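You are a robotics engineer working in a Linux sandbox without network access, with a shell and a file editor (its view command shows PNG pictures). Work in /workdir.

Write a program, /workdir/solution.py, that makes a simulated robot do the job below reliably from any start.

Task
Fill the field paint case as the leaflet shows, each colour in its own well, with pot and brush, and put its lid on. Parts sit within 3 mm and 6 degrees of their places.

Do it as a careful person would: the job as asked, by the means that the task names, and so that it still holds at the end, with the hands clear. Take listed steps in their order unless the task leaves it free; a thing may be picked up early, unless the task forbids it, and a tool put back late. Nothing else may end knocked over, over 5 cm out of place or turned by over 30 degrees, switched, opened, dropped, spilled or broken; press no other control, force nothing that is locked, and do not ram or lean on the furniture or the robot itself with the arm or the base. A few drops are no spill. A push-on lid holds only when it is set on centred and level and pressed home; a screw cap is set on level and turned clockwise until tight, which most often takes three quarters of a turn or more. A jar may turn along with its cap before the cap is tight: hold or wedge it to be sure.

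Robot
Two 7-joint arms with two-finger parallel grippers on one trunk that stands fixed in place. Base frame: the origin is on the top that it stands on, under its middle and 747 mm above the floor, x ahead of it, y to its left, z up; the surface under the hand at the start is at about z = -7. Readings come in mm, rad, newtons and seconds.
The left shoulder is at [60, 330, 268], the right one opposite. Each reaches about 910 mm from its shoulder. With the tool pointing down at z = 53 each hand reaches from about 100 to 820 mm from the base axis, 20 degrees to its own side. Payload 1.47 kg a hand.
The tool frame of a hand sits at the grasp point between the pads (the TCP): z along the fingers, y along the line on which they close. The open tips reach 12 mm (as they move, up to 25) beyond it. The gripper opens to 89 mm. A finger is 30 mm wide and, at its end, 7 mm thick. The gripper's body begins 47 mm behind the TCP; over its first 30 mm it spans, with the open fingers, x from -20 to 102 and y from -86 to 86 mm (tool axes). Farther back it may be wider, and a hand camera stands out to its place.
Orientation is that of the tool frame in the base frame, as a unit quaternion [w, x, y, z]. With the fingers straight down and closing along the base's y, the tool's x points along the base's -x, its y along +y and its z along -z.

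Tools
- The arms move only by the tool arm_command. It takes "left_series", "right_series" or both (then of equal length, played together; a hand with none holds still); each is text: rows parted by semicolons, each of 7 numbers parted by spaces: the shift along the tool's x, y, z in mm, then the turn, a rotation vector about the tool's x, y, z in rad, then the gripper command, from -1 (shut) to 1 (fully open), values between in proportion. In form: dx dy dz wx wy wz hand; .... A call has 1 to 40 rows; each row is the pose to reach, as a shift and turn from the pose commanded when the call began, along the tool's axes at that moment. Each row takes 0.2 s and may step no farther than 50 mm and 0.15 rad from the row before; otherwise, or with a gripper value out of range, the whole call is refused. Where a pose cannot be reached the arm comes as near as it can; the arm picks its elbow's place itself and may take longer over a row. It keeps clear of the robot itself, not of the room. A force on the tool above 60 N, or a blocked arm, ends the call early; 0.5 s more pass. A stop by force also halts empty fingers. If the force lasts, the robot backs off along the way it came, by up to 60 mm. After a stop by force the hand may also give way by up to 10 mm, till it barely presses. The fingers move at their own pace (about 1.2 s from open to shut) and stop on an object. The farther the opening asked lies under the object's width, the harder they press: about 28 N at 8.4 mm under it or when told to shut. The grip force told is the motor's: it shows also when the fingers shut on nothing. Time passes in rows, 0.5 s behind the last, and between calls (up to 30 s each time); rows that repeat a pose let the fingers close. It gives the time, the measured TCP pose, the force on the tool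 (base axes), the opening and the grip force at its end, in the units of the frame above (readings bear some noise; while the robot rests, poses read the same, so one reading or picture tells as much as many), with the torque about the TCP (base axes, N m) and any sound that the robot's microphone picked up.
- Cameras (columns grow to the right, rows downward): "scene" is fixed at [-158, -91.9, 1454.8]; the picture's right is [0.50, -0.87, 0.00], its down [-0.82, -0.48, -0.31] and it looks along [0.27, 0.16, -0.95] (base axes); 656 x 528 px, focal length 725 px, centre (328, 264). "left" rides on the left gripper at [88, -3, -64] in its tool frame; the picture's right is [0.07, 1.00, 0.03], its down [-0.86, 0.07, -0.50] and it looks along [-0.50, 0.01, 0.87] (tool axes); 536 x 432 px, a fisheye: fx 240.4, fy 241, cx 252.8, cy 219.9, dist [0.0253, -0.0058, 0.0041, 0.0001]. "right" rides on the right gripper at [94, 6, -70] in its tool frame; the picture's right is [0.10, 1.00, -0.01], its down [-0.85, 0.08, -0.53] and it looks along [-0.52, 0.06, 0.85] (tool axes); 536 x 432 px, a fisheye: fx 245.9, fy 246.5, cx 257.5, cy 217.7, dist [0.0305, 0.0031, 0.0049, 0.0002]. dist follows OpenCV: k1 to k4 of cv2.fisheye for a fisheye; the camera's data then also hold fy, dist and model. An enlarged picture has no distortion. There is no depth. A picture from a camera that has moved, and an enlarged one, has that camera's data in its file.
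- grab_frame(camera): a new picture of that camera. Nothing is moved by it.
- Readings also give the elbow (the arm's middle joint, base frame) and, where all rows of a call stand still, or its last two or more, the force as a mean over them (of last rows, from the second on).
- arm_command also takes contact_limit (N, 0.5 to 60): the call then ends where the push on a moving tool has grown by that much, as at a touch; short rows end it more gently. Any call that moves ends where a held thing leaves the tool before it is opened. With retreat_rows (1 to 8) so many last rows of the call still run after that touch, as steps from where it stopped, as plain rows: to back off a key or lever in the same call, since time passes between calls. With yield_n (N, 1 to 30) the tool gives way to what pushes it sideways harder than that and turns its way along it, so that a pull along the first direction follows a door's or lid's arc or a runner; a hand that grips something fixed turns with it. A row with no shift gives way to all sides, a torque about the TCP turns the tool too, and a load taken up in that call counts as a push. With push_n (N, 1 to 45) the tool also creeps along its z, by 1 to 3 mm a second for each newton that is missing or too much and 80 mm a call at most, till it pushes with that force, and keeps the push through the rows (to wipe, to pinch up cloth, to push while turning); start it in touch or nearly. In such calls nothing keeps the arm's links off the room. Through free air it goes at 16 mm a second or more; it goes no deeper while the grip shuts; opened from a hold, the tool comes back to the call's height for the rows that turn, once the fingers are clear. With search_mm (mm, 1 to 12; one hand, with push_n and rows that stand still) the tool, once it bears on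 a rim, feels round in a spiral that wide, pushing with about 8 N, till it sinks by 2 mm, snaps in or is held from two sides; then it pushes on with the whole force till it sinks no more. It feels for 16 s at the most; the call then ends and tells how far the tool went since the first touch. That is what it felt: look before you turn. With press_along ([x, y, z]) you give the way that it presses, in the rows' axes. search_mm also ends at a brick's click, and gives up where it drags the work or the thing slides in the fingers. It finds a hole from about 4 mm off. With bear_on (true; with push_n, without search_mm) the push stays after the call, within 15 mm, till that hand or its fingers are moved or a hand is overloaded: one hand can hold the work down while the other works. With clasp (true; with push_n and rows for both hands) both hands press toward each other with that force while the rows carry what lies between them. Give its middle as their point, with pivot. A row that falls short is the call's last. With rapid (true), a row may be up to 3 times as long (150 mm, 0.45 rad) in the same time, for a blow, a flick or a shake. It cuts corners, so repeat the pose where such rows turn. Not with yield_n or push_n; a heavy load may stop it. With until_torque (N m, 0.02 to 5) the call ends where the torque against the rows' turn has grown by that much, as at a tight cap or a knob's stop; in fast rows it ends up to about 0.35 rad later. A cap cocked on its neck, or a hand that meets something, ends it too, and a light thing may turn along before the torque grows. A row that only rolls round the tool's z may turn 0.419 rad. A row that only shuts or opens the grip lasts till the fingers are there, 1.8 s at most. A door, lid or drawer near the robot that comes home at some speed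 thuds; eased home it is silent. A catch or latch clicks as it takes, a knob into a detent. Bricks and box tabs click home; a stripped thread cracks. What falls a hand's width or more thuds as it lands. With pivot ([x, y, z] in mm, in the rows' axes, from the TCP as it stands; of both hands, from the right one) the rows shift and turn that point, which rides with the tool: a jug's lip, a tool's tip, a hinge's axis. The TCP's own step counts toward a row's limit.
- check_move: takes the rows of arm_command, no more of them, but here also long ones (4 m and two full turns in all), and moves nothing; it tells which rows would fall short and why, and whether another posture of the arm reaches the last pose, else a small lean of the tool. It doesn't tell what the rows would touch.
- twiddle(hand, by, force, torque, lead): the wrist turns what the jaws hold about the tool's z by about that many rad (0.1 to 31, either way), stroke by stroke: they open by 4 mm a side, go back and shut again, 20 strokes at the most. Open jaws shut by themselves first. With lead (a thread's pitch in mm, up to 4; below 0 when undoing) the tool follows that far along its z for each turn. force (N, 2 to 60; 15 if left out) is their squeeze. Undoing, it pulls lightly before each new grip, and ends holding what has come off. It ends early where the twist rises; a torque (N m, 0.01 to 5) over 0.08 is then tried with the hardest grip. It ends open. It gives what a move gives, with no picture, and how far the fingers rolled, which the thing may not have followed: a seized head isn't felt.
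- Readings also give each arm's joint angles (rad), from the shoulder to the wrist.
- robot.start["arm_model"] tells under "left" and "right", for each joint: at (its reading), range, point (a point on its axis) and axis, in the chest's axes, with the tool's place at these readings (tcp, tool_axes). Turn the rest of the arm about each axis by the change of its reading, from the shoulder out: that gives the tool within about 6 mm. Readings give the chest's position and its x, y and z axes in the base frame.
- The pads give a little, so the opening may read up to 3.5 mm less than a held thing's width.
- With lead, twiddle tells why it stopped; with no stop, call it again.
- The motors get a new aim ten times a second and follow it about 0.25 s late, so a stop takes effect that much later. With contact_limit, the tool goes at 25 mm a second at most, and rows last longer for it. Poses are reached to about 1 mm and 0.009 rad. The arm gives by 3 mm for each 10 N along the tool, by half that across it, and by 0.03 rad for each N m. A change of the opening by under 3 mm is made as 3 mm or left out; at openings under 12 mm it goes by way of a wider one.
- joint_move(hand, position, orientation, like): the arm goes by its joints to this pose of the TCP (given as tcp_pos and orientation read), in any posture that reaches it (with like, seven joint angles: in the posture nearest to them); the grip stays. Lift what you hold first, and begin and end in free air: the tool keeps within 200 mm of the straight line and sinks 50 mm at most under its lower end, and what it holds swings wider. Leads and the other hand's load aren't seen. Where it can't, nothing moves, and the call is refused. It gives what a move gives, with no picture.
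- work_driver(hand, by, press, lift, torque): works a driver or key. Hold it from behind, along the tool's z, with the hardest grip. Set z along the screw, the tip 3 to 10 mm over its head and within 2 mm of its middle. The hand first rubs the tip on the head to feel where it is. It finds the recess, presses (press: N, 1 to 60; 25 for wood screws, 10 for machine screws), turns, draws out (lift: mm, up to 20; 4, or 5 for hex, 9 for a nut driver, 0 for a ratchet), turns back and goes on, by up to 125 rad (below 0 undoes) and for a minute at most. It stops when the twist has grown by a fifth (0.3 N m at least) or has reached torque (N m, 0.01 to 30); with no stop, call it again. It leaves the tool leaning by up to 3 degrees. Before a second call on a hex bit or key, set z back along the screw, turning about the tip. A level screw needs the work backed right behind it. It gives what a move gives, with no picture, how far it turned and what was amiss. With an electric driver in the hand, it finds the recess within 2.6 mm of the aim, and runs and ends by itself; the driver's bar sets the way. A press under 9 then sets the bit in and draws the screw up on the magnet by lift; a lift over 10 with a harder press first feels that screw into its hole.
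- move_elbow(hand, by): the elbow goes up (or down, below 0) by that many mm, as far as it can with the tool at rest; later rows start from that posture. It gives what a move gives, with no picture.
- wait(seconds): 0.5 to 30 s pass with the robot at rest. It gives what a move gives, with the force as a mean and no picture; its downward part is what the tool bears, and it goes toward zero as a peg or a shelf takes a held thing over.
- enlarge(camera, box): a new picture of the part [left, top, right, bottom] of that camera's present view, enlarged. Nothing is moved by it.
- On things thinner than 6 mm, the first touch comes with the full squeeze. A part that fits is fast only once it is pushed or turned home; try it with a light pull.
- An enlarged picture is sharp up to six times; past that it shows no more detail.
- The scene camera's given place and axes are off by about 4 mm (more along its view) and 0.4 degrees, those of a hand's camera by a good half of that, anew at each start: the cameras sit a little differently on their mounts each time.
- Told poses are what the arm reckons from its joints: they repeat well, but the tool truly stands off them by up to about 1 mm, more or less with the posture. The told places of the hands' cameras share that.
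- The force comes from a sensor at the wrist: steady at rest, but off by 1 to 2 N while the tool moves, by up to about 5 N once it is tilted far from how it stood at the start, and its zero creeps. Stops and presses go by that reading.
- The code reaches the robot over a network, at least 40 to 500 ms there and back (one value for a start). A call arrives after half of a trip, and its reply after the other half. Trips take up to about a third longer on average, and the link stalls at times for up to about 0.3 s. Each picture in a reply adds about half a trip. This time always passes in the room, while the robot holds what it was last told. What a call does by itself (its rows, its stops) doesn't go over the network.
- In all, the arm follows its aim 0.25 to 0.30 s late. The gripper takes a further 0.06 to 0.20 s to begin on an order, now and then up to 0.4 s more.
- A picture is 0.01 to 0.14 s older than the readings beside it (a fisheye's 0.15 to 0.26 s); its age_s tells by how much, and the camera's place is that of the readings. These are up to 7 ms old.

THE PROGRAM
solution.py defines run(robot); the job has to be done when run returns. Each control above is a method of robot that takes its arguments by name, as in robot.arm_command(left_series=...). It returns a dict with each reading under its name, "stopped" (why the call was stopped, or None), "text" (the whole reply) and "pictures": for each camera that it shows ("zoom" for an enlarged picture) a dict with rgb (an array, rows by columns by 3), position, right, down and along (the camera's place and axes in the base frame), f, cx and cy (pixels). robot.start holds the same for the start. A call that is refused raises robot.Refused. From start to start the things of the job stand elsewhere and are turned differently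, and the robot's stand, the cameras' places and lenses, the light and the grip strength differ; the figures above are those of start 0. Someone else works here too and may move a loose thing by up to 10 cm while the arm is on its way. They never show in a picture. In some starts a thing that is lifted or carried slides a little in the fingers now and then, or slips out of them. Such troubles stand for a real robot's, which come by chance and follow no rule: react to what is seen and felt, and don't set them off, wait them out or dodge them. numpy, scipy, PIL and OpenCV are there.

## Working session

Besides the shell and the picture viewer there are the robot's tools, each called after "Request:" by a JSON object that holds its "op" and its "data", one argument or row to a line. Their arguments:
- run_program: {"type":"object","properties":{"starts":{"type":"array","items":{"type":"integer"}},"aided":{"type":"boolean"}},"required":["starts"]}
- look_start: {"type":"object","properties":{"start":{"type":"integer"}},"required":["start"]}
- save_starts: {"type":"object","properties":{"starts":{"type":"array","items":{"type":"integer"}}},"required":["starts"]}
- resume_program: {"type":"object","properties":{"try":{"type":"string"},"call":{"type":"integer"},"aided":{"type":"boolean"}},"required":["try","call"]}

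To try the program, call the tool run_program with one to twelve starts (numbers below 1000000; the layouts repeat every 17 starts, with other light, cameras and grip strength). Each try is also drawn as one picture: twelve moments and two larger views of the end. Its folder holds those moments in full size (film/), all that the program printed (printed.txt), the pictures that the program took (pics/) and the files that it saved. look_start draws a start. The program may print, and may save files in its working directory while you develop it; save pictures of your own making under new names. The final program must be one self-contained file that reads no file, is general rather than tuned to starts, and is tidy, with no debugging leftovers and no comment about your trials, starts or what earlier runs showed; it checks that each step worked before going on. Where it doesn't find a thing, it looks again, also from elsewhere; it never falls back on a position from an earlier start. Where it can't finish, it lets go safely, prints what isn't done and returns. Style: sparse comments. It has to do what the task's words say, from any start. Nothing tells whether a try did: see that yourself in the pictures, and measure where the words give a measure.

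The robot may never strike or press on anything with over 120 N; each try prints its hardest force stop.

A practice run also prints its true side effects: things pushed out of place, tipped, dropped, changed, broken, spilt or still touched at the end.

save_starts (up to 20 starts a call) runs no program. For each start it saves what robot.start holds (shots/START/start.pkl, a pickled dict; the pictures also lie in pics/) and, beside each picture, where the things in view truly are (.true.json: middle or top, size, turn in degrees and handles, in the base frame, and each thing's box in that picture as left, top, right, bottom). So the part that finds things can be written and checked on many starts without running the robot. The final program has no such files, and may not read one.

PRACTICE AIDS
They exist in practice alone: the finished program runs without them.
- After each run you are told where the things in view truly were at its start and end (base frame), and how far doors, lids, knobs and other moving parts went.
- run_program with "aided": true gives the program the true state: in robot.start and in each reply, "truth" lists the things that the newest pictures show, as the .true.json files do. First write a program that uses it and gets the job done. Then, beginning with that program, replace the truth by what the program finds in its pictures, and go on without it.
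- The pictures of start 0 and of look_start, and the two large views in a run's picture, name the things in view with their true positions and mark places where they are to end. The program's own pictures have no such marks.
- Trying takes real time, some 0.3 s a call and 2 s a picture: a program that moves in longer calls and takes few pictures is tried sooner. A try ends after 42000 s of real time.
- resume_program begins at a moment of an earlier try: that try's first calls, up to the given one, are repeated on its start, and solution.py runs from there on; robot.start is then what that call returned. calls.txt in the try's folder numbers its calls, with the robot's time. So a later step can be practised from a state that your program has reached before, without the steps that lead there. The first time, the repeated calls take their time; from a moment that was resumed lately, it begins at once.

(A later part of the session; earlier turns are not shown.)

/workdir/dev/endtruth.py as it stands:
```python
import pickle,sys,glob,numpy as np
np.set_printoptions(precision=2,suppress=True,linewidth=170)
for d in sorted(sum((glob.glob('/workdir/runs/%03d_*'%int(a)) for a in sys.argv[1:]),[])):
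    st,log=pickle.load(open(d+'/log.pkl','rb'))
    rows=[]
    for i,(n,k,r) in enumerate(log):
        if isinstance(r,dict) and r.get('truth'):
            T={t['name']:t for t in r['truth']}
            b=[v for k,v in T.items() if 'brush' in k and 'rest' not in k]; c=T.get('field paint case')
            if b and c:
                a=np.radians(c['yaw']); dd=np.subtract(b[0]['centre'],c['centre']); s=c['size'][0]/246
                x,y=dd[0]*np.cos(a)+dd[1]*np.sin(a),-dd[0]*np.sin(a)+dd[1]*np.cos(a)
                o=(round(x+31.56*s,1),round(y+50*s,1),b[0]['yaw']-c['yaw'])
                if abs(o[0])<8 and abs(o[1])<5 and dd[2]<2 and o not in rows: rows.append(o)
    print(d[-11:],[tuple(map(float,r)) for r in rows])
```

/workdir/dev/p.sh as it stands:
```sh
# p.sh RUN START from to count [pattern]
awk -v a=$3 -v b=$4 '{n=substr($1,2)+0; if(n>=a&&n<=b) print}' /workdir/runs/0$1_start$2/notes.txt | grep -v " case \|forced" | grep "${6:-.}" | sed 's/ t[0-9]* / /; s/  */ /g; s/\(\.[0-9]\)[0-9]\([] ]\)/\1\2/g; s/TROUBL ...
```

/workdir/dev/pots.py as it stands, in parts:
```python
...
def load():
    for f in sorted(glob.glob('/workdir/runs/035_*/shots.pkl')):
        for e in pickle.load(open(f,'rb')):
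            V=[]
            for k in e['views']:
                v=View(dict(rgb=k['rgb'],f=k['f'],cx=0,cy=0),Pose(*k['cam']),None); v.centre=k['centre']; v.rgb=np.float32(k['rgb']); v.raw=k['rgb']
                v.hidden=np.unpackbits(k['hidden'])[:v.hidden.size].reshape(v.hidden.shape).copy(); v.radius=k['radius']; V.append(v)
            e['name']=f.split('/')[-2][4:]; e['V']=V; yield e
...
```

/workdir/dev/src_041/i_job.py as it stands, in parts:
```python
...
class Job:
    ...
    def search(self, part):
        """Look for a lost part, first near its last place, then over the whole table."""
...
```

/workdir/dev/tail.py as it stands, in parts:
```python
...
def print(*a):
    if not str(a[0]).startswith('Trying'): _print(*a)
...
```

Request:
{"op": "run_program", "data": {
  "starts": [58,59,60,61,62,65,69,70],
  "aided": true
}}

```text
start 58: the program ran to its end; ended at 850 s after 836 calls; force stops 0; side effects: none; picture: runs/041_start58/film.png
truly, at the start (base frame, mm): large yellow paint pan middle [250.0, -118.0, 14.0], turned -150.0 degrees; large orange paint pan middle [351.0, 185.0, 14.0], turned -164.0 degrees; large red paint pan middle [186.0, 142.0, 3.0], turned 89.0 degrees; large pink paint pan middle [34.0, -211.0, 3.0], turned 149.0 degrees; large purple paint pan middle [168.0, -264.0, 14.0], turned -35.0 degrees; large blue paint pan middle [333.0, 239.0, 14.0], turned 141.0 degrees; large teal paint pan middle [315.0, 348.0, 14.0], turned 84.0 degrees; large green paint pan middle [34.0, -105.0, 3.0], turned -78.0 degrees; large beige paint pan middle [89.0, -92.0, 3.0], turned -151.0 degrees; large brown paint pan middle [225.0, -277.0, 14.0], turned -140.0 degrees; large grey paint pan middle [425.0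, 338.0, 14.0], turned -114.0 degrees; large black paint pan middle [278.0, 248.0, 14.0], turned -95.0 degrees; steel water pot middle [492.0, 180.0, 18.0], turned 5.0 degrees; red travel brush middle [438.0, 106.0, 19.0], turned -101.0 degrees; paint case lid middle [360.0, -276.0, 22.0], turned -109.0 degrees; paint work board middle [348.0, -15.0, 8.0], turned -101.0 degrees
truly, at the end (base frame, mm): large yellow paint pan middle [353.0, 117.0, 18.0], turned -101.0 degrees; large orange paint pan middle [348.0, 92.0, 18.0], turned 79.0 degrees; large red paint pan middle [343.0, 66.0, 18.0], turned 79.0 degrees; large pink paint pan middle [338.0, 40.0, 18.0], turned 79.0 degrees; large purple paint pan middle [334.0, 14.0, 18.0], turned -101.0 degrees; large blue paint pan middle [329.0, -11.0, 18.0], turned 79.0 degrees; large teal paint pan middle [305.0, 127.0, 18.0], turned 79.0 degrees; large green paint pan middle [300.0, 101.0, 18.0], turned -101.0 degrees; large beige paint pan middle [295.0, 76.0, 18.0], turned -101.0 degrees; large brown paint pan middle [290.0, 50.0, 18.0], turned 79.0 degrees; large grey paint pan middle [285.0, 24.0, 18.0], turned -101.0 degrees; large black paint pan middle [280.0, -2.0, 18.0], turned -101.0 degrees; steel water pot middle [295.0, -54.0, 22.0], turned -9.0 degrees; red travel brush middle [252.0, 69.0, 18.0], turned -101.0 degrees; paint case lid middle [296.0, 30.0, 43.0], turned -101.0 degrees; folded teal t-shirt middle [242.0, 729.0, 29.0], turned -100.0 degrees
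Done: the case is filled and its lid is on.
real 913 s, cpu 56 s, 270 MB

start 59: the program ran to its end; ended at 1067 s after 984 calls; force stops 0; side effects: none; picture: runs/041_start59/film.png
truly, at the start (base frame, mm): large yellow paint pan middle [169.0, 200.0, 1.0], turned 5.0 degrees; large orange paint pan middle [207.0, 142.0, 1.0], turned -131.0 degrees; large red paint pan middle [448.0, 385.0, 11.0], turned 105.0 degrees; large pink paint pan middle [309.0, 310.0, 11.0], turned 75.0 degrees; large purple paint pan middle [179.0, 13.0, 1.0], turned 177.0 degrees; large blue paint pan middle [394.0, 353.0, 11.0], turned -106.0 degrees; large teal paint pan middle [210.0, -182.0, 11.0], turned -95.0 degrees; large green paint pan middle [85.0, -21.0, 1.0], turned -162.0 degrees; large beige paint pan middle [135.0, -31.0, 1.0], turned -154.0 degrees; large brown paint pan middle [212.0, -280.0, 11.0], turned -110.0 degrees; large grey paint pan middle [302.0, 258.0, 11.0], turned 1.0 degrees; large black paint pan middle [207.0, 316.0, 1.0], turned 122.0 degrees; steel water pot middle [496.0, 349.0, 15.0], turned 107.0 degrees; red travel brush middle [471.0, 148.0, 16.0], turned 77.0 degrees; paint case lid middle [377.0, -257.0, 20.0], turned 78.0 degrees; paint work board middle [374.0, 28.0, 5.0], turned -103.0 degrees
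truly, at the end (base frame, mm): large yellow paint pan middle [384.0, 165.0, 16.0], turned -103.0 degrees; large orange paint pan middle [378.0, 140.0, 16.0], turned -103.0 degrees; large red paint pan middle [372.0, 113.0, 16.0], turned 77.0 degrees; large pink paint pan middle [365.0, 87.0, 16.0], turned -103.0 degrees; large purple paint pan middle [359.0, 62.0, 16.0], turned -103.0 degrees; large blue paint pan middle [353.0, 36.0, 16.0], turned 77.0 degrees; large teal paint pan middle [335.0, 177.0, 16.0], turned -103.0 degrees; large green paint pan middle [329.0, 151.0, 16.0], turned -103.0 degrees; large beige paint pan middle [323.0, 125.0, 16.0], turned -103.0 degrees; large brown paint pan middle [316.0, 99.0, 16.0], turned -103.0 degrees; large grey paint pan middle [310.0, 73.0, 16.0], turned -103.0 degrees; large black paint pan middle [304.0, 47.0, 16.0], turned -103.0 degrees; steel water pot middle [317.0, -7.0, 20.0], turned 33.0 degrees; red travel brush middle [280.0, 122.0, 16.0], turned -103.0 degrees; paint case lid middle [322.0, 79.0, 41.0], turned 77.0 degrees; folded teal t-shirt middle [297.0, 776.0, 26.0], turned -102.0 degrees
Done: the case is filled and its lid is on.
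real 1120 s, cpu 72 s, 279 MB

start 60: the program ran to its end; ended at 897 s after 789 calls; force stops 0; side effects: none; picture: runs/041_start60/film.png
truly, at the start (base frame, mm): large yellow paint pan middle [295.0, 202.0, 8.0], turned 98.0 degrees; large orange paint pan middle [62.0, -177.0, -2.0], turned 11.0 degrees; large red paint pan middle [64.0, 110.0, -2.0], turned 108.0 degrees; large pink paint pan middle [199.0, -242.0, 8.0], turned -58.0 degrees; large purple paint pan middle [236.0, 178.0, 8.0], turned 178.0 degrees; large blue paint pan middle [244.0, 387.0, -2.0], turned -71.0 degrees; large teal paint pan middle [228.0, -296.0, 8.0], turned 100.0 degrees; large green paint pan middle [123.0, -183.0, -2.0], turned -142.0 degrees; large beige paint pan middle [154.0, 50.0, -2.0], turned 159.0 degrees; large brown paint pan middle [247.0, -193.0, 8.0], turned -177.0 degrees; large grey paint pan middle [338.0, 236.0, 8.0], turned 30.0 degrees; large black paint pan middle [360.0, 294.0, 8.0], turned -19.0 degrees; steel water pot middle [464.0, 291.0, 12.0], turned 141.0 degrees; red travel brush middle [410.0, 112.0, 13.0], turned 88.0 degrees; paint case lid middle [392.0, -278.0, 17.0], turned 94.0 degrees; field paint case middle [274.0, 14.0, 15.0], turned -92.0 degrees
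truly, at the end (base frame, mm): large yellow paint pan middle [324.0, 116.0, 13.0], turned 88.0 degrees; large orange paint pan middle [323.0, 90.0, 13.0], turned 88.0 degrees; large red paint pan middle [322.0, 63.0, 13.0], turned -93.0 degrees; large pink paint pan middle [321.0, 37.0, 13.0], turned -92.0 degrees; large purple paint pan middle [320.0, 10.0, 13.0], turned 88.0 degrees; large blue paint pan middle [319.0, -15.0, 13.0], turned 88.0 degrees; large teal paint pan middle [275.0, 118.0, 13.0], turned 88.0 degrees; large green paint pan middle [274.0, 91.0, 13.0], turned -92.0 degrees; large beige paint pan middle [272.0, 65.0, 13.0], turned 88.0 degrees; large brown paint pan middle [271.0, 39.0, 13.0], turned -92.0 degrees; large grey paint pan middle [271.0, 12.0, 13.0], turned -92.0 degrees; large black paint pan middle [270.0, -14.0, 13.0], turned -92.0 degrees; steel water pot middle [292.0, -64.0, 17.0], turned 86.0 degrees; red travel brush middle [231.0, 53.0, 13.0], turned -92.0 degrees; paint case lid middle [281.0, 21.0, 37.0], turned 88.0 degrees; teal t-shirt middle [392.0, 576.0, 22.0], its own corners (two of the hem, then the upper outer ends) [[316.0, 601.0, -7.0], [380.0, 548.0, -4.0], [376.0, 492.0, -7.0], [341.0, 668.0, -7.0]], the middle of its top edge [489.0, 548.0, 1.0], 18% lying open
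Done: the case is filled and its lid is on.
real 943 s, cpu 54 s, 301 MB

start 61: the program ran to its end; ended at 846 s after 828 calls; force stops 0; side effects: none; picture: runs/041_start61/film.png
truly, at the start (base frame, mm): large yellow paint pan middle [271.0, -120.0, 15.0], turned -58.0 degrees; large orange paint pan middle [168.0, 7.0, 10.0], turned 39.0 degrees; large red paint pan middle [452.0, 368.0, 15.0], turned 148.0 degrees; large pink paint pan middle [223.0, -92.0, 15.0], turned -116.0 degrees; large purple paint pan middle [196.0, -221.0, 15.0], turned -177.0 degrees; large blue paint pan middle [202.0, -27.0, 15.0], turned -138.0 degrees; large teal paint pan middle [165.0, 261.0, 4.0], turned -125.0 degrees; large green paint pan middle [72.0, -48.0, 4.0], turned -45.0 degrees; large beige paint pan middle [466.0, 444.0, 15.0], turned 121.0 degrees; large brown paint pan middle [404.0, 469.0, 15.0], turned 74.0 degrees; large grey paint pan middle [303.0, 490.0, 15.0], turned 20.0 degrees; large black paint pan middle [210.0, 328.0, 4.0], turned -84.0 degrees; steel water pot middle [529.0, 362.0, 19.0], turned -61.0 degrees; red travel brush middle [464.0, 207.0, 21.0], turned -102.0 degrees; paint case lid middle [388.0, -183.0, 24.0], turned 78.0 degrees; paint case leaflet middle [633.0, 26.0, 131.0], turned -102.0 degrees
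truly, at the end (base frame, mm): large yellow paint pan middle [369.0, 222.0, 20.0], turned -102.0 degrees; large orange paint pan middle [364.0, 195.0, 20.0], turned 78.0 degrees; large red paint pan middle [358.0, 167.0, 20.0], turned 78.0 degrees; large pink paint pan middle [352.0, 141.0, 20.0], turned -102.0 degrees; large purple paint pan middle [347.0, 113.0, 20.0], turned 78.0 degrees; large blue paint pan middle [341.0, 86.0, 20.0], turned -101.0 degrees; large teal paint pan middle [318.0, 232.0, 20.0], turned -102.0 degrees; large green paint pan middle [312.0, 205.0, 20.0], turned -102.0 degrees; large beige paint pan middle [307.0, 178.0, 20.0], turned 79.0 degrees; large brown paint pan middle [301.0, 151.0, 20.0], turned 78.0 degrees; large grey paint pan middle [295.0, 124.0, 20.0], turned -102.0 degrees; large black paint pan middle [290.0, 97.0, 20.0], turned -102.0 degrees; steel water pot middle [305.0, 42.0, 24.0], turned -134.0 degrees; red travel brush middle [263.0, 173.0, 20.0], turned -102.0 degrees; paint case lid middle [307.0, 131.0, 46.0], turned 78.0 degrees; folded teal t-shirt middle [272.0, 827.0, 29.0], turned -101.0 degrees
Done: the case is filled and its lid is on.
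real 931 s, cpu 61 s, 278 MB

start 62: the program ran to its end; ended at 895 s after 775 calls; force stops 0; side effects: none; picture: runs/041_start62/film.png
truly, at the start (base frame, mm): large yellow paint pan middle [258.0, -123.0, 15.0], turned -28.0 degrees; large orange paint pan middle [323.0, 269.0, 15.0], turned -173.0 degrees; large red paint pan middle [264.0, -351.0, 15.0], turned -72.0 degrees; large pink paint pan middle [156.0, 25.0, 5.0], turned 89.0 degrees; large purple paint pan middle [283.0, 210.0, 15.0], turned 139.0 degrees; large blue paint pan middle [201.0, -316.0, 15.0], turned 40.0 degrees; large teal paint pan middle [42.0, 128.0, 5.0], turned -157.0 degrees; large green paint pan middle [192.0, -179.0, 15.0], turned 160.0 degrees; large beige paint pan middle [46.0, -167.0, 5.0], turned -171.0 degrees; large brown paint pan middle [269.0, 307.0, 15.0], turned -23.0 degrees; large grey paint pan middle [379.0, 367.0, 15.0], turned -67.0 degrees; large black paint pan middle [104.0, 135.0, 5.0], turned -32.0 degrees; steel water pot middle [475.0, 297.0, 19.0], turned 50.0 degrees; red travel brush middle [419.0, 139.0, 20.0], turned -93.0 degrees; paint case lid middle [407.0, -246.0, 24.0], turned 87.0 degrees; teal t-shirt middle [401.0, 601.0, 29.0], its own corners (two of the hem, then the upper outer ends) [[325.0, 626.0, 0.0], [389.0, 573.0, 3.0], [385.0, 516.0, 0.0], [350.0, 693.0, 0.0]], the middle of its top edge [498.0, 572.0, 8.0], 18% lying open
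truly, at the end (base frame, mm): large yellow paint pan middle [327.0, 138.0, 20.0], turned 87.0 degrees; large orange paint pan middle [325.0, 111.0, 20.0], turned 87.0 degrees; large red paint pan middle [324.0, 84.0, 20.0], turned -93.0 degrees; large pink paint pan middle [323.0, 58.0, 20.0], turned 88.0 degrees; large purple paint pan middle [321.0, 31.0, 20.0], turned 88.0 degrees; large blue paint pan middle [320.0, 4.0, 20.0], turned -93.0 degrees; large teal paint pan middle [276.0, 140.0, 20.0], turned -93.0 degrees; large green paint pan middle [275.0, 113.0, 20.0], turned 87.0 degrees; large beige paint pan middle [273.0, 87.0, 20.0], turned -92.0 degrees; large brown paint pan middle [272.0, 60.0, 20.0], turned 88.0 degrees; large grey paint pan middle [271.0, 33.0, 20.0], turned -93.0 degrees; large black paint pan middle [270.0, 6.0, 20.0], turned -92.0 degrees; steel water pot middle [293.0, -45.0, 24.0], turned -20.0 degrees; red travel brush middle [232.0, 75.0, 20.0], turned -93.0 degrees; paint case lid middle [281.0, 41.0, 45.0], turned 87.0 degrees; folded teal t-shirt middle [133.0, 724.0, 30.0], turned -91.0 degrees
Done: the case is filled and its lid is on.
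real 919 s, cpu 52 s, 285 MB

start 65: the program ran to its end; ended at 978 s after 785 calls; force stops 1, the hardest at 70 N; side effects: none; picture: runs/041_start65/film.png
truly, at the start (base frame, mm): large yellow paint pan middle [130.0, 566.0, 3.0], turned 106.0 degrees; large orange paint pan middle [106.0, 87.0, 3.0], turned -110.0 degrees; large red paint pan middle [292.0, 179.0, 13.0], turned -144.0 degrees; large pink paint pan middle [365.0, 661.0, 13.0], turned 175.0 degrees; large purple paint pan middle [273.0, 676.0, 13.0], turned -148.0 degrees; large blue paint pan middle [194.0, 523.0, 3.0], turned 76.0 degrees; large teal paint pan middle [258.0, 133.0, 13.0], turned -42.0 degrees; large green paint pan middle [258.0, 612.0, 13.0], turned 161.0 degrees; large beige paint pan middle [156.0, 206.0, 3.0], turned -1.0 degrees; large brown paint pan middle [299.0, 18.0, 13.0], turned 103.0 degrees; large grey paint pan middle [231.0, 77.0, 13.0], turned 177.0 degrees; large black paint pan middle [277.0, 517.0, 13.0], turned 92.0 degrees; steel water pot middle [483.0, 527.0, 17.0], turned 129.0 degrees; red travel brush middle [440.0, 449.0, 18.0], turned 89.0 degrees; paint case lid middle [425.0, 61.0, 22.0], turned 99.0 degrees; paint work board middle [370.0, 314.0, 7.0], turned -91.0 degrees
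truly, at the end (base frame, mm): large yellow paint pan middle [354.0, 447.0, 18.0], turned 88.0 degrees; large orange paint pan middle [353.0, 420.0, 18.0], turned -92.0 degrees; large red paint pan middle [353.0, 394.0, 18.0], turned -92.0 degrees; large pink paint pan middle [352.0, 367.0, 18.0], turned -92.0 degrees; large purple paint pan middle [351.0, 341.0, 18.0], turned -92.0 degrees; large blue paint pan middle [350.0, 315.0, 18.0], turned -92.0 degrees; large teal paint pan middle [305.0, 448.0, 18.0], turned 88.0 degrees; large green paint pan middle [304.0, 422.0, 18.0], turned -92.0 degrees; large beige paint pan middle [303.0, 396.0, 18.0], turned -92.0 degrees; large brown paint pan middle [302.0, 369.0, 18.0], turned -92.0 degrees; large grey paint pan middle [301.0, 343.0, 18.0], turned -92.0 degrees; large black paint pan middle [300.0, 316.0, 18.0], turned -91.0 degrees; steel water pot middle [324.0, 266.0, 22.0], turned 39.0 degrees; red travel brush middle [261.0, 383.0, 18.0], turned -92.0 degrees; paint case lid middle [311.0, 351.0, 43.0], turned 88.0 degrees; field paint case middle [311.0, 351.0, 21.0], turned -92.0 degrees
Done: the case is filled and its lid is on.
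real 1008 s, cpu 56 s, 286 MB

start 69: the program ran to its end; ended at 866 s after 790 calls; force stops 1, the hardest at 63 N; side effects: none; picture: runs/041_start69/film.png
truly, at the start (base frame, mm): large yellow paint pan middle [306.0, 666.0, 7.0], turned 86.0 degrees; large orange paint pan middle [97.0, 122.0, 2.0], turned -118.0 degrees; large red paint pan middle [198.0, -51.0, 13.0], turned -71.0 degrees; large pink paint pan middle [286.0, 15.0, 13.0], turned 97.0 degrees; large purple paint pan middle [250.0, 134.0, 13.0], turned 126.0 degrees; large blue paint pan middle [362.0, 630.0, 13.0], turned 10.0 degrees; large teal paint pan middle [137.0, 482.0, 2.0], turned 35.0 degrees; large green paint pan middle [266.0, 522.0, 13.0], turned 5.0 degrees; large beige paint pan middle [331.0, 493.0, 13.0], turned 39.0 degrees; large brown paint pan middle [249.0, 680.0, 7.0], turned 69.0 degrees; large grey paint pan middle [141.0, 28.0, 2.0], turned -73.0 degrees; large black paint pan middle [249.0, -85.0, 13.0], turned 15.0 degrees; steel water pot middle [459.0, 550.0, 17.0], turned 59.0 degrees; red travel brush middle [441.0, 396.0, 14.0], turned 102.0 degrees; paint case lid middle [404.0, 31.0, 22.0], turned 92.0 degrees; field paint case middle [286.0, 306.0, 20.0], turned -94.0 degrees
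truly, at the end (base frame, mm): large yellow paint pan middle [340.0, 399.0, 17.0], turned 85.0 degrees; large orange paint pan middle [337.0, 372.0, 17.0], turned -95.0 degrees; large red paint pan middle [335.0, 345.0, 17.0], turned 84.0 degrees; large pink paint pan middle [332.0, 318.0, 17.0], turned -95.0 degrees; large purple paint pan middle [330.0, 291.0, 17.0], turned 85.0 degrees; large blue paint pan middle [327.0, 265.0, 17.0], turned -96.0 degrees; large teal paint pan middle [289.0, 404.0, 17.0], turned 85.0 degrees; large green paint pan middle [286.0, 377.0, 17.0], turned 85.0 degrees; large beige paint pan middle [284.0, 350.0, 17.0], turned 84.0 degrees; large brown paint pan middle [282.0, 323.0, 17.0], turned 84.0 degrees; large grey paint pan middle [279.0, 296.0, 17.0], turned -95.0 degrees; large black paint pan middle [277.0, 269.0, 17.0], turned 85.0 degrees; steel water pot middle [297.0, 216.0, 22.0], turned -36.0 degrees; red travel brush middle [241.0, 340.0, 17.0], turned -95.0 degrees; paint case lid middle [290.0, 304.0, 43.0], turned 85.0 degrees; teal t-shirt middle [422.0, 863.0, 26.0], its own corners (two of the hem, then the upper outer ends) [[346.0, 889.0, -2.0], [409.0, 835.0, 1.0], [404.0, 779.0, -3.0], [374.0, 956.0, -3.0]], the middle of its top edge [518.0, 831.0, 5.0], 18% lying open
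Done: the case is filled and its lid is on.
real 928 s, cpu 63 s, 291 MB

start 70: the program ran to its end; ended at 900 s after 771 calls; force stops 0; side effects: none; picture: runs/041_start70/film.png
truly, at the start (base frame, mm): large yellow paint pan middle [209.0, 156.0, 10.0], turned 174.0 degrees; large orange paint pan middle [253.0, -380.0, 10.0], turned 28.0 degrees; large red paint pan middle [147.0, -2.0, -1.0], turned 49.0 degrees; large pink paint pan middle [282.0, -361.0, 10.0], turned 32.0 degrees; large purple paint pan middle [137.0, -413.0, -1.0], turned 120.0 degrees; large blue paint pan middle [252.0, -437.0, 10.0], turned -86.0 degrees; large teal paint pan middle [168.0, 57.0, -1.0], turned -141.0 degrees; large green paint pan middle [172.0, -139.0, -1.0], turned -1.0 degrees; large beige paint pan middle [122.0, -254.0, -1.0], turned -51.0 degrees; large brown paint pan middle [250.0, 67.0, 10.0], turned 173.0 degrees; large grey paint pan middle [370.0, 129.0, 10.0], turned -135.0 degrees; large black paint pan middle [275.0, 264.0, 6.0], turned -3.0 degrees; steel water pot middle [451.0, 125.0, 14.0], turned -134.0 degrees; red travel brush middle [417.0, 19.0, 15.0], turned -86.0 degrees; paint case lid middle [432.0, -353.0, 19.0], turned 102.0 degrees; paint case leaflet middle [634.0, -94.0, 126.0], turned -87.0 degrees
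truly, at the end (base frame, mm): large yellow paint pan middle [330.0, 7.0, 15.0], turned 94.0 degrees; large orange paint pan middle [331.0, -19.0, 15.0], turned 94.0 degrees; large red paint pan middle [333.0, -46.0, 15.0], turned 94.0 degrees; large pink paint pan middle [335.0, -73.0, 15.0], turned 94.0 degrees; large purple paint pan middle [336.0, -100.0, 15.0], turned -86.0 degrees; large blue paint pan middle [338.0, -127.0, 15.0], turned 94.0 degrees; large teal paint pan middle [279.0, 4.0, 15.0], turned -86.0 degrees; large green paint pan middle [281.0, -23.0, 15.0], turned -86.0 degrees; large beige paint pan middle [282.0, -50.0, 15.0], turned 94.0 degrees; large brown paint pan middle [284.0, -76.0, 15.0], turned -86.0 degrees; large grey paint pan middle [286.0, -103.0, 15.0], turned 94.0 degrees; large black paint pan middle [287.0, -130.0, 15.0], turned -86.0 degrees; steel water pot middle [316.0, -179.0, 19.0], turned -131.0 degrees; red travel brush middle [243.0, -66.0, 15.0], turned -86.0 degrees; paint case lid middle [295.0, -94.0, 40.0], turned 94.0 degrees; teal t-shirt middle [345.0, 475.0, 23.0], its own corners (two of the hem, then the upper outer ends) [[267.0, 491.0, -5.0], [336.0, 446.0, -2.0], [339.0, 389.0, -6.0], [284.0, 560.0, -6.0]], the middle of its top edge [445.0, 457.0, 2.0], 18% lying open
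Done: the case is filled and its lid is on.
real 918 s, cpu 54 s, 282 MB
```

```bash
cd /workdir; for s in 58 59 60 61 62 65 69 70; do echo "== $s  $(grep -c stopover runs/041_start$s/notes.txt) stopovers"; grep pressed runs/041_start$s/notes.txt | tail -2 | cut -c1-80; grep "TROUBLE\|ASKEW" runs/041_start$s/notes.txt | cut -c1-130; done; python3 dev/endtruth.py 041 | cut -c1-120
```

```text
== 58  2 stopovers
#825 t833 pressed 6.00 66.50 [-0.5 -0.9  0.5] 14.80
#828 t841 pressed 44.00 63.20 [-1.1 -1.5  4.2] 19.20
#605 t624 TROUBLE the pan 11 lies otherwise than it seemed
#765 t770 inspect pot ASKEW [ 0.  0.  0. -0. -0. -0.]
== 59  5 stopovers
#973 t1049 pressed 6.00 65.10 [-0.9 -0.4 -0.8] 15.10
#976 t1057 pressed 44.00 60.80 [-2.8 -4.1  6.6] 24.50
#223 t223 TROUBLE stopped in row 7 (right hand): the held thing left the tool; the commanded pose is now the measured one
#503 t529 TROUBLE stopped in row 5 (left hand): the held thing left the tool; the commanded pose is now the measured one
#651 t688 TROUBLE the pan 9 lies otherwise than it seemed
#782 t840 TROUBLE the right hand fell short
#855 t925 TROUBLE the brush lies otherwise than it seemed
== 60  2 stopovers
#778 t879 pressed 6.00 62.30 [-0.1 -0.7  0.3] 15.20
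#781 t887 pressed 44.00 58.40 [-2.2 -4.   6.1] 18.30
== 61  3 stopovers
#800 t810 pressed 6.00 70.00 [ 0.   0.  -2.6] 15.60
#803 t819 pressed 44.00 66.90 [-1.8 -6.7  5.8] 17.70
#805 t821 TROUBLE stopped in row 3 (right hand): the held thing left the tool; the commanded pose is now the measured one
== 62  1 stopovers
#764 t876 pressed 6.00 68.90 [-0.2  0.  -2.1] 15.30
#767 t884 pressed 44.00 65.70 [0.  0.9 1.4] 19.50
#526 t598 TROUBLE stopped in row 6 (right hand): the held thing left the tool; the commanded pose is now the measured one
== 65  2 stopovers
#699 t885 pressed 6.00 41.70 [-0.4 -0.3  1. ] 37.30
#763 t951 pressed 6.00 66.10 [-0.5 -0.5  0.5] 15.10
#705 t891 ASKEW pot [ 1.6  1.   1.6 -0.   0.1  0. ]
#766 t958 TROUBLE stopped in row 16 (left hand): the force on the tool passed its limit at 70 N (the readings are from after the s
== 69  2 stopovers
#718 t797 pressed 6.00 42.20 [0.  0.  1.3] 38.00
#767 t841 pressed 6.00 66.60 [ 0.3 -0.2 -0.1] 15.20
#516 t552 TROUBLE the pan 10 lies otherwise than it seemed
#770 t847 TROUBLE stopped in row 16 (left hand): the force on the tool passed its limit at 63 N (the readings are from after the s
== 70  2 stopovers
#760 t882 pressed 6.00 64.40 [-0.8 -0.2  0.2] 15.20
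#763 t890 pressed 44.00 60.70 [-1.9  0.9  5.6] 18.80
041_start58 [(1.1, -0.3, 0.0), (1.3, -1.2, 0.0), (2.3, -1.1, 0.0)]
041_start59 [(0.1, 1.0, 0.0), (-0.6, -0.2, 0.0)]
041_start60 [(1.2, -0.3, 0.0), (1.2, -1.3, 0.0), (0.2, -1.3, 0.0)]
041_start61 [(-0.1, 0.1, 0.0), (0.9, 0.3, 0.0)]
041_start62 [(1.4, -0.3, 0.0), (1.5, -1.3, 0.0), (0.4, -0.3, 0.0)]
041_start65 [(0.1, 0.7, 0.0), (0.2, -1.3, 0.0), (1.2, -1.3, 0.0)]
041_start69 [(-0.4, -1.0, 0.0), (0.6, -0.9, 0.0), (0.5, 0.1, 0.0)]
041_start70 [(0.4, -0.1, 0.0), (0.5, 0.9, 0.0)]
```

```bash
cd /workdir; cat > /tmp/t7.py <<'E'
import pickle,glob,re,numpy as np
for run in sorted(glob.glob('runs/04[01]_*')):
    st,log=pickle.load(open(run+'/log.pkl','rb'))
    for i,l in enumerate(log):
        if l[0]=='arm_command' and l[1].get('contact_limit',0)>20:
            a='right' if 'right_series' in l[1] else 'left'
            prev=next(p for p in log[i-1::-1] if p[0]=='arm_command')[2]
            print(run[5:],i+1,round(float(l[1]['contact_limit'])),'dt',round(l[2]['t']-prev['t'],1),'dz',round(l[2][a+'_tcp_pos'][2]-prev[a+'_tcp_pos'][2],1),'F',l[2][a+'_force'][2],re.sub(r'\(.*? hand\)|the force on the tool|; the commanded.*','',l[2]['stopped'] or 'none')[:120])
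E
python3 /tmp/t7.py; tail -8 runs/041_start65/notes.txt | cut -c1-140
```

```text
040_start46 786 43 dt 3.7 dz -3.2 F 1.5 stopped in row 16 :  passed its limit at 60 N (the readings are from after the stop)
040_start46 801 42 dt 3.7 dz -0.1 F 2.3 stopped in row 15 :  changed by as much as was asked
040_start47 807 42 dt 4.8 dz -4.3 F 2.2 stopped in row 21 :  changed by as much as was asked
040_start48 785 41 dt 4.4 dz -3.2 F 5.2 stopped in row 19 :  changed by as much as was asked
040_start49 932 43 dt 4.8 dz -3.1 F 1.5 stopped in row 20 :  changed by as much as was asked
040_start50 830 42 dt 5.0 dz -3.8 F 1.2 stopped in row 22 :  changed by as much as was asked
040_start51 811 42 dt 4.6 dz -2.5 F 0.0 stopped in row 20 :  changed by as much as was asked
040_start52 905 42 dt 4.4 dz -4.0 F 1.7 stopped in row 18 :  changed by as much as was asked
040_start53 841 41 dt 4.5 dz -3.5 F 2.1 stopped in row 19 :  changed by as much as was asked
040_start54 889 41 dt 4.9 dz -3.8 F 2.6 stopped in row 22 :  changed by as much as was asked
040_start55 810 40 dt 4.8 dz -4.1 F 3.2 stopped in row 20 :  changed by as much as was asked
040_start56 845 42 dt 4.8 dz -3.7 F 3.4 stopped in row 21 :  changed by as much as was asked
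040_start57 768 43 dt 4.6 dz -3.8 F 4.0 stopped in row 19 :  changed by as much as was asked
041_start58 828 45 dt 5.6 dz -4.7 F 4.2 stopped in row 25 :  changed by as much as was asked
041_start59 976 44 dt 6.1 dz -5.3 F 6.6 stopped in row 27 :  changed by as much as was asked
041_start60 781 44 dt 5.9 dz -4.8 F 6.1 stopped in row 26 :  changed by as much as was asked
041_start61 803 44 dt 6.5 dz -4.9 F 5.8 stopped in row 30 :  changed by as much as was asked
041_start62 767 44 dt 6.0 dz -4.7 F 1.4 stopped in row 26 :  changed by as much as was asked
041_start65 766 44 dt 4.1 dz -3.6 F 1.0 stopped in row 16 :  passed its limit at 70 N (the readings are from after the stop)
041_start69 770 44 dt 3.7 dz -4.9 F 4.1 stopped in row 16 :  passed its limit at 63 N (the readings are from after the stop)
041_start70 763 44 dt 5.4 dz -5.1 F 5.6 stopped in row 23 :  changed by as much as was asked
#762 t950 insert lid 0.53 [ 0.5 -0.7  1.3] [ 0.  -0.6  0.5  0.1  0.2 -0. ]
#763 t951 pressed 6.00 66.10 [-0.5 -0.5  0.5] 15.10
#766 t958 STOP stopped in row 16 (left hand): the force on the tool passed its limit at 70 N (the readings are from after the stop); the com
#766 t958 TROUBLE stopped in row 16 (left hand): the force on the tool passed its limit at 70 N (the readings are from after the stop); the 
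#774 t967 exam lid [310.28 351.1   39.69] 0.84 0.88 [ 0.7  0.4 -1.3 -1.  -0.1  0.1]
#776 t967 grip lid left 4.11 15.06 8.00 [  0.   0. -29.   0.   0. -90.]
#782 t974 exam lid [310.36 351.21  37.95] 0.88 0.03 [ 0.1 -0.8  0.9  0.  -0.  -0. ]
#782 t974 SEATED lid [-0.2  0.8  0.9 -0.   0.  -0. ]
```

```bash
cd /workdir; python3 - <<'E'
import pickle,glob,re,collections
c=collections.Counter()
for run in sorted(glob.glob('/workdir/runs/04[01]_*')):
    st,log=pickle.load(open(run+'/log.pkl','rb'))
    for i,l in enumerate(log):
        if isinstance(l[2],str): continue
        for k,v in l[2].items():
            if 'sound' in k or 'heard' in k: c[(run[-11:],len(log)-i,str(v)[:60])]+=1
        m=re.search(r'.*(sound|click|thud|heard).*',l[2].get('text',''))
        if m: c[(run[-11:],len(log)-i,m.group(0)[:60])]+=1
print(list(c)[:20])
E
sh dev/p.sh 41 58 735 790 24 "pot"; sh dev/p.sh 41 65 690 730 14; sh dev/p.sh 41 61 800 830 12
```

```text
[]
#738 insert pot 0.3 [-0.3 0.7 1.9] [ 0.2 0. 0.4 -0. 0. -0.2]
#745 exam pot [293.9 -55.0 22.4 ] 0.7 0.2 [ 0.9 -1.1 1.5 0.2 -0.1 10. ]
#745 SEATED pot [ 0.3 0.4 0.3 -0. -0. -0. ]
#765 exam pot [294.3 -54.9 22.3] 0.2 0.0 [ -1.8 8.1 18. -0. -0. 100.3]
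#765 inspect pot ASKEW [ 0. 0. 0. -0. -0. -0.]
#769 grip pot right 4.5 37.4 8.0 [ 0. 0. -20.7 0. 0. 0. ]
#777 exam pot [293.0 -54.9 21.9] 0.7 0.2 [-0.2 0.4 0.5 -0. -0.2 0. ]
#777 SEATED pot [-0.4 0.4 0.6 -0. -0. -0. ]

#694 held pot 0.7 [ 0.4 0.4 1.6 -0.4 0.2 0. ] 37.50
#698 insert pot -0.3 [-0.4 0.4 0. ] [ 0.2 0.1 -0.3 -0.1 -0.1 0.1]
#699 pressed 6.0 41.7 [-0.4 -0.3 1. ] 37.30
#705 exam pot [322.7 266.8 23.0] 0.8 0.1 [ 1.6 1. 1.6 0.1 0.1 98.5]
#705 ASKEW pot [ 1.6 1. 1.6 -0. 0.1 0. ]
#711 exam pot [323.7 265.1 24.6 ] 0.8 0.3 [-0.8 -0.6 -1.6 0.1 0.2 91.8]
#713 grip pot left 6.3 37.7 8.0 [ 0. 0. -20.6 -0. -0. -180. ]
#720 exam pot [323.5 266.5 23.6] 0.8 0.2 [ 0.5 -0.2 -0.5 0.2 0.2 91.9]
#720 SEATED pot [ 0.6 -0.2 -0.3 -0. 0. 0. ]
#727 exam pan 1 [354.2 447. 19. ] 0.8 0.0 [ 0. -0.3 0. -0. -0. 0. ]
#727 inspect pan 1 ok [-0. -0.4 -0.1 -0. 0. 0. ]
#728 exam pan 2 [353.3 420.5 19. ] 0.8 1.3 [ 0.2 -0. 0.7 -0.1 -1.3 0.2]
#728 inspect pan 2 ok [-0.1 -0.2 0.1 -0. 0. 0. ]
#729 exam pan 3 [352.4 394.1 19. ] 0.8 0.0 [-0.3 -0.3 0. -0. -0. -0. ]

#800 pressed 6.0 70.0 [ 0. 0. -2.6] 15.60
#803 pressed 44.0 66.9 [-1.8 -6.7 5.8] 17.70
#805 STOP stopped in row 3 (right hand): the held thing left the tool; the commanded pose is now the measured one
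#805 T stopped in row 3 (right hand): the held thing left the tool; the commanded pose is now the measured one
#816 exam lid [307.2 131.0 44.0] 0.8 0.7 [ 0.5 1.1 -3.5 -0.7 -0.1 -0.2]
#818 grip lid left 5.0 15.7 8.0 [ 0. 0. -29. 0. 0. -90.]
#824 exam lid [307.4 131.2 41. ] 0.9 0.1 [ 0.3 0.3 1. -0.1 0.1 -0.2]
#824 SEATED lid [-0.2 -0.3 1. -0. -0. -0.2]
```

```bash
cd /workdir; cat > solution.py <<'E'
def run(robot):
    s = robot.start
    hand = min(('left', 'right'), key=lambda h: s[h + '_finger_gap'])
    print(hand, s[hand + '_tcp_pos'][2], s[hand + '_force'], s[hand + '_finger_gap'])
    for _ in range(7):
        r = robot.arm_command(**{hand + '_series': '0 0 -1 0 0 0 -1;0 0 -2 0 0 0 -1'})
        print(r[hand + '_tcp_pos'][2], r[hand + '_force'], r['stopped'])
E
sed -n 806,809p runs/040_start47/calls.txt; sed -n 829,832p runs/040_start50/calls.txt
```

```text
806 900.9 s arm_command
807 905.7 s arm_command
808 906.6 s arm_command
809 908.1 s arm_command
829 866.0 s arm_command
830 871.0 s arm_command
831 871.8 s arm_command
832 873.3 s arm_command
```

Request:
{"op": "resume_program", "data": {
  "try": "040_start47",
  "call": 808,
  "aided": true
}}

```text
start 47: the program ran to its end; ended at 914 s after 7 calls; force stops 0; side effects: paint case cover is still touched; picture: runs/042_start47/film.png
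truly, at the start (base frame, mm): large yellow paint pan middle [340.0, 212.0, 15.0], turned -11.0 degrees; large orange paint pan middle [361.0, -422.0, 15.0], turned -48.0 degrees; large red paint pan middle [218.0, 215.0, 15.0], turned -30.0 degrees; large pink paint pan middle [229.0, -302.0, 5.0], turned -82.0 degrees; large purple paint pan middle [234.0, -244.0, 5.0], turned -90.0 degrees; large blue paint pan middle [124.0, -6.0, 5.0], turned 102.0 degrees; large teal paint pan middle [333.0, 278.0, 10.0], turned -135.0 degrees; large green paint pan middle [364.0, -342.0, 15.0], turned -138.0 degrees; large beige paint pan middle [210.0, -63.0, 5.0], turned -159.0 degrees; large brown paint pan middle [242.0, 83.0, 15.0], turned -144.0 degrees; large grey paint pan middle [331.0, -283.0, 15.0], turned 31.0 degrees; large black paint pan middle [185.0, 251.0, 5.0], turned -86.0 degrees; steel water pot middle [464.0, 165.0, 19.0], turned -179.0 degrees; red travel brush middle [436.0, 37.0, 21.0], turned -79.0 degrees; paint case lid middle [517.0, -349.0, 24.0], turned 108.0 degrees; paint case leaflet middle [664.0, -59.0, 132.0], turned -79.0 degrees
truly, at the end (base frame, mm): large yellow paint pan middle [349.0, 13.0, 20.0], turned -79.0 degrees; large orange paint pan middle [354.0, -13.0, 20.0], turned 101.0 degrees; large red paint pan middle [359.0, -39.0, 20.0], turned -79.0 degrees; large pink paint pan middle [364.0, -65.0, 20.0], turned 101.0 degrees; large purple paint pan middle [369.0, -91.0, 20.0], turned 101.0 degrees; large blue paint pan middle [374.0, -117.0, 20.0], turned 101.0 degrees; large teal paint pan middle [300.0, 4.0, 20.0], turned 101.0 degrees; large green paint pan middle [305.0, -22.0, 20.0], turned -79.0 degrees; large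 beige paint pan middle [310.0, -48.0, 20.0], turned -79.0 degrees; large brown paint pan middle [315.0, -74.0, 20.0], turned -79.0 degrees; large grey paint pan middle [319.0, -100.0, 20.0], turned 101.0 degrees; large black paint pan middle [325.0, -126.0, 20.0], turned -80.0 degrees; steel water pot middle [358.0, -170.0, 24.0], turned -171.0 degrees; red travel brush middle [272.0, -69.0, 20.0], turned -79.0 degrees; paint case lid middle [327.0, -90.0, 58.0], turned 101.0 degrees; field paint case middle [327.0, -90.0, 23.0], turned -79.0 degrees
right 65.6 [0.3, 1.2, -0.6] 15.3
66.9 [1.0, 0.7, -3.3] None
68.2 [0.4, -0.1, -2.7] None
70.4 [0.3, -0.1, -3.0] None
72.5 [-0.5, -0.4, -3.3] None
74.2 [0.0, -0.3, -2.4] None
76.3 [-0.5, -0.4, -3.0] None
78.3 [-0.4, -0.8, -2.6] None
```

Request:
{"op": "resume_program", "data": {
  "try": "040_start50",
  "call": 831,
  "aided": true
}}

```text
start 50: the program ran to its end; ended at 879 s after 7 calls; force stops 0; side effects: paint case cover is still touched; picture: runs/043_start50/film.png
truly, at the start (base frame, mm): large yellow paint pan middle [156.0, 170.0, 2.0], turned 13.0 degrees; large orange paint pan middle [172.0, -287.0, 13.0], turned -19.0 degrees; large red paint pan middle [73.0, 181.0, 2.0], turned -2.0 degrees; large pink paint pan middle [417.0, 352.0, 13.0], turned -79.0 degrees; large purple paint pan middle [70.0, -219.0, 2.0], turned -156.0 degrees; large blue paint pan middle [257.0, -156.0, 13.0], turned -88.0 degrees; large teal paint pan middle [441.0, 250.0, 13.0], turned 37.0 degrees; large green paint pan middle [400.0, 191.0, 13.0], turned 12.0 degrees; large beige paint pan middle [244.0, -245.0, 13.0], turned -159.0 degrees; large brown paint pan middle [310.0, 206.0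, 13.0], turned -141.0 degrees; large grey paint pan middle [52.0, -82.0, 2.0], turned 80.0 degrees; large black paint pan middle [243.0, -326.0, 13.0], turned 65.0 degrees; steel water pot middle [504.0, 274.0, 17.0], turned 90.0 degrees; red travel brush middle [455.0, 113.0, 18.0], turned 80.0 degrees; paint case lid middle [397.0, -287.0, 22.0], turned 84.0 degrees; paint case leaflet middle [630.0, -63.0, 128.0], turned -100.0 degrees
truly, at the end (base frame, mm): large yellow paint pan middle [360.0, 122.0, 17.0], turned 81.0 degrees; large orange paint pan middle [355.0, 95.0, 17.0], turned -99.0 degrees; large red paint pan middle [351.0, 68.0, 17.0], turned -99.0 degrees; large pink paint pan middle [346.0, 41.0, 17.0], turned -99.0 degrees; large blue paint pan middle [338.0, -13.0, 17.0], turned -100.0 degrees; large teal paint pan middle [309.0, 131.0, 17.0], turned -99.0 degrees; large green paint pan middle [304.0, 104.0, 17.0], turned -99.0 degrees; large beige paint pan middle [300.0, 77.0, 17.0], turned -99.0 degrees; large brown paint pan middle [295.0, 49.0, 17.0], turned 81.0 degrees; large black paint pan middle [286.0, -5.0, 17.0], turned 81.0 degrees; steel water pot middle [303.0, -59.0, 22.0], turned 22.0 degrees; red travel brush middle [256.0, 69.0, 17.0], turned -99.0 degrees; paint case lid middle [301.0, 29.0, 56.0], turned 81.0 degrees; field paint case middle [302.0, 29.0, 20.0], turned -99.0 degrees; paint work board middle [362.0, -16.0, 6.0], turned -100.0 degrees; folded teal t-shirt middle [243.0, 726.0, 27.0], turned -99.0 degrees
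right 63.6 [0.7, -0.4, 0.3] 15.5
63.7 [1.0, 0.0, -2.0] None
67.0 [0.4, 0.1, -2.0] None
68.5 [0.4, 0.1, -1.8] None
70.7 [0.5, 0.3, -1.9] None
72.8 [0.3, 0.2, -1.9] None
74.5 [0.4, 0.2, -1.9] None
76.9 [0.4, 0.1, -2.0] None
```

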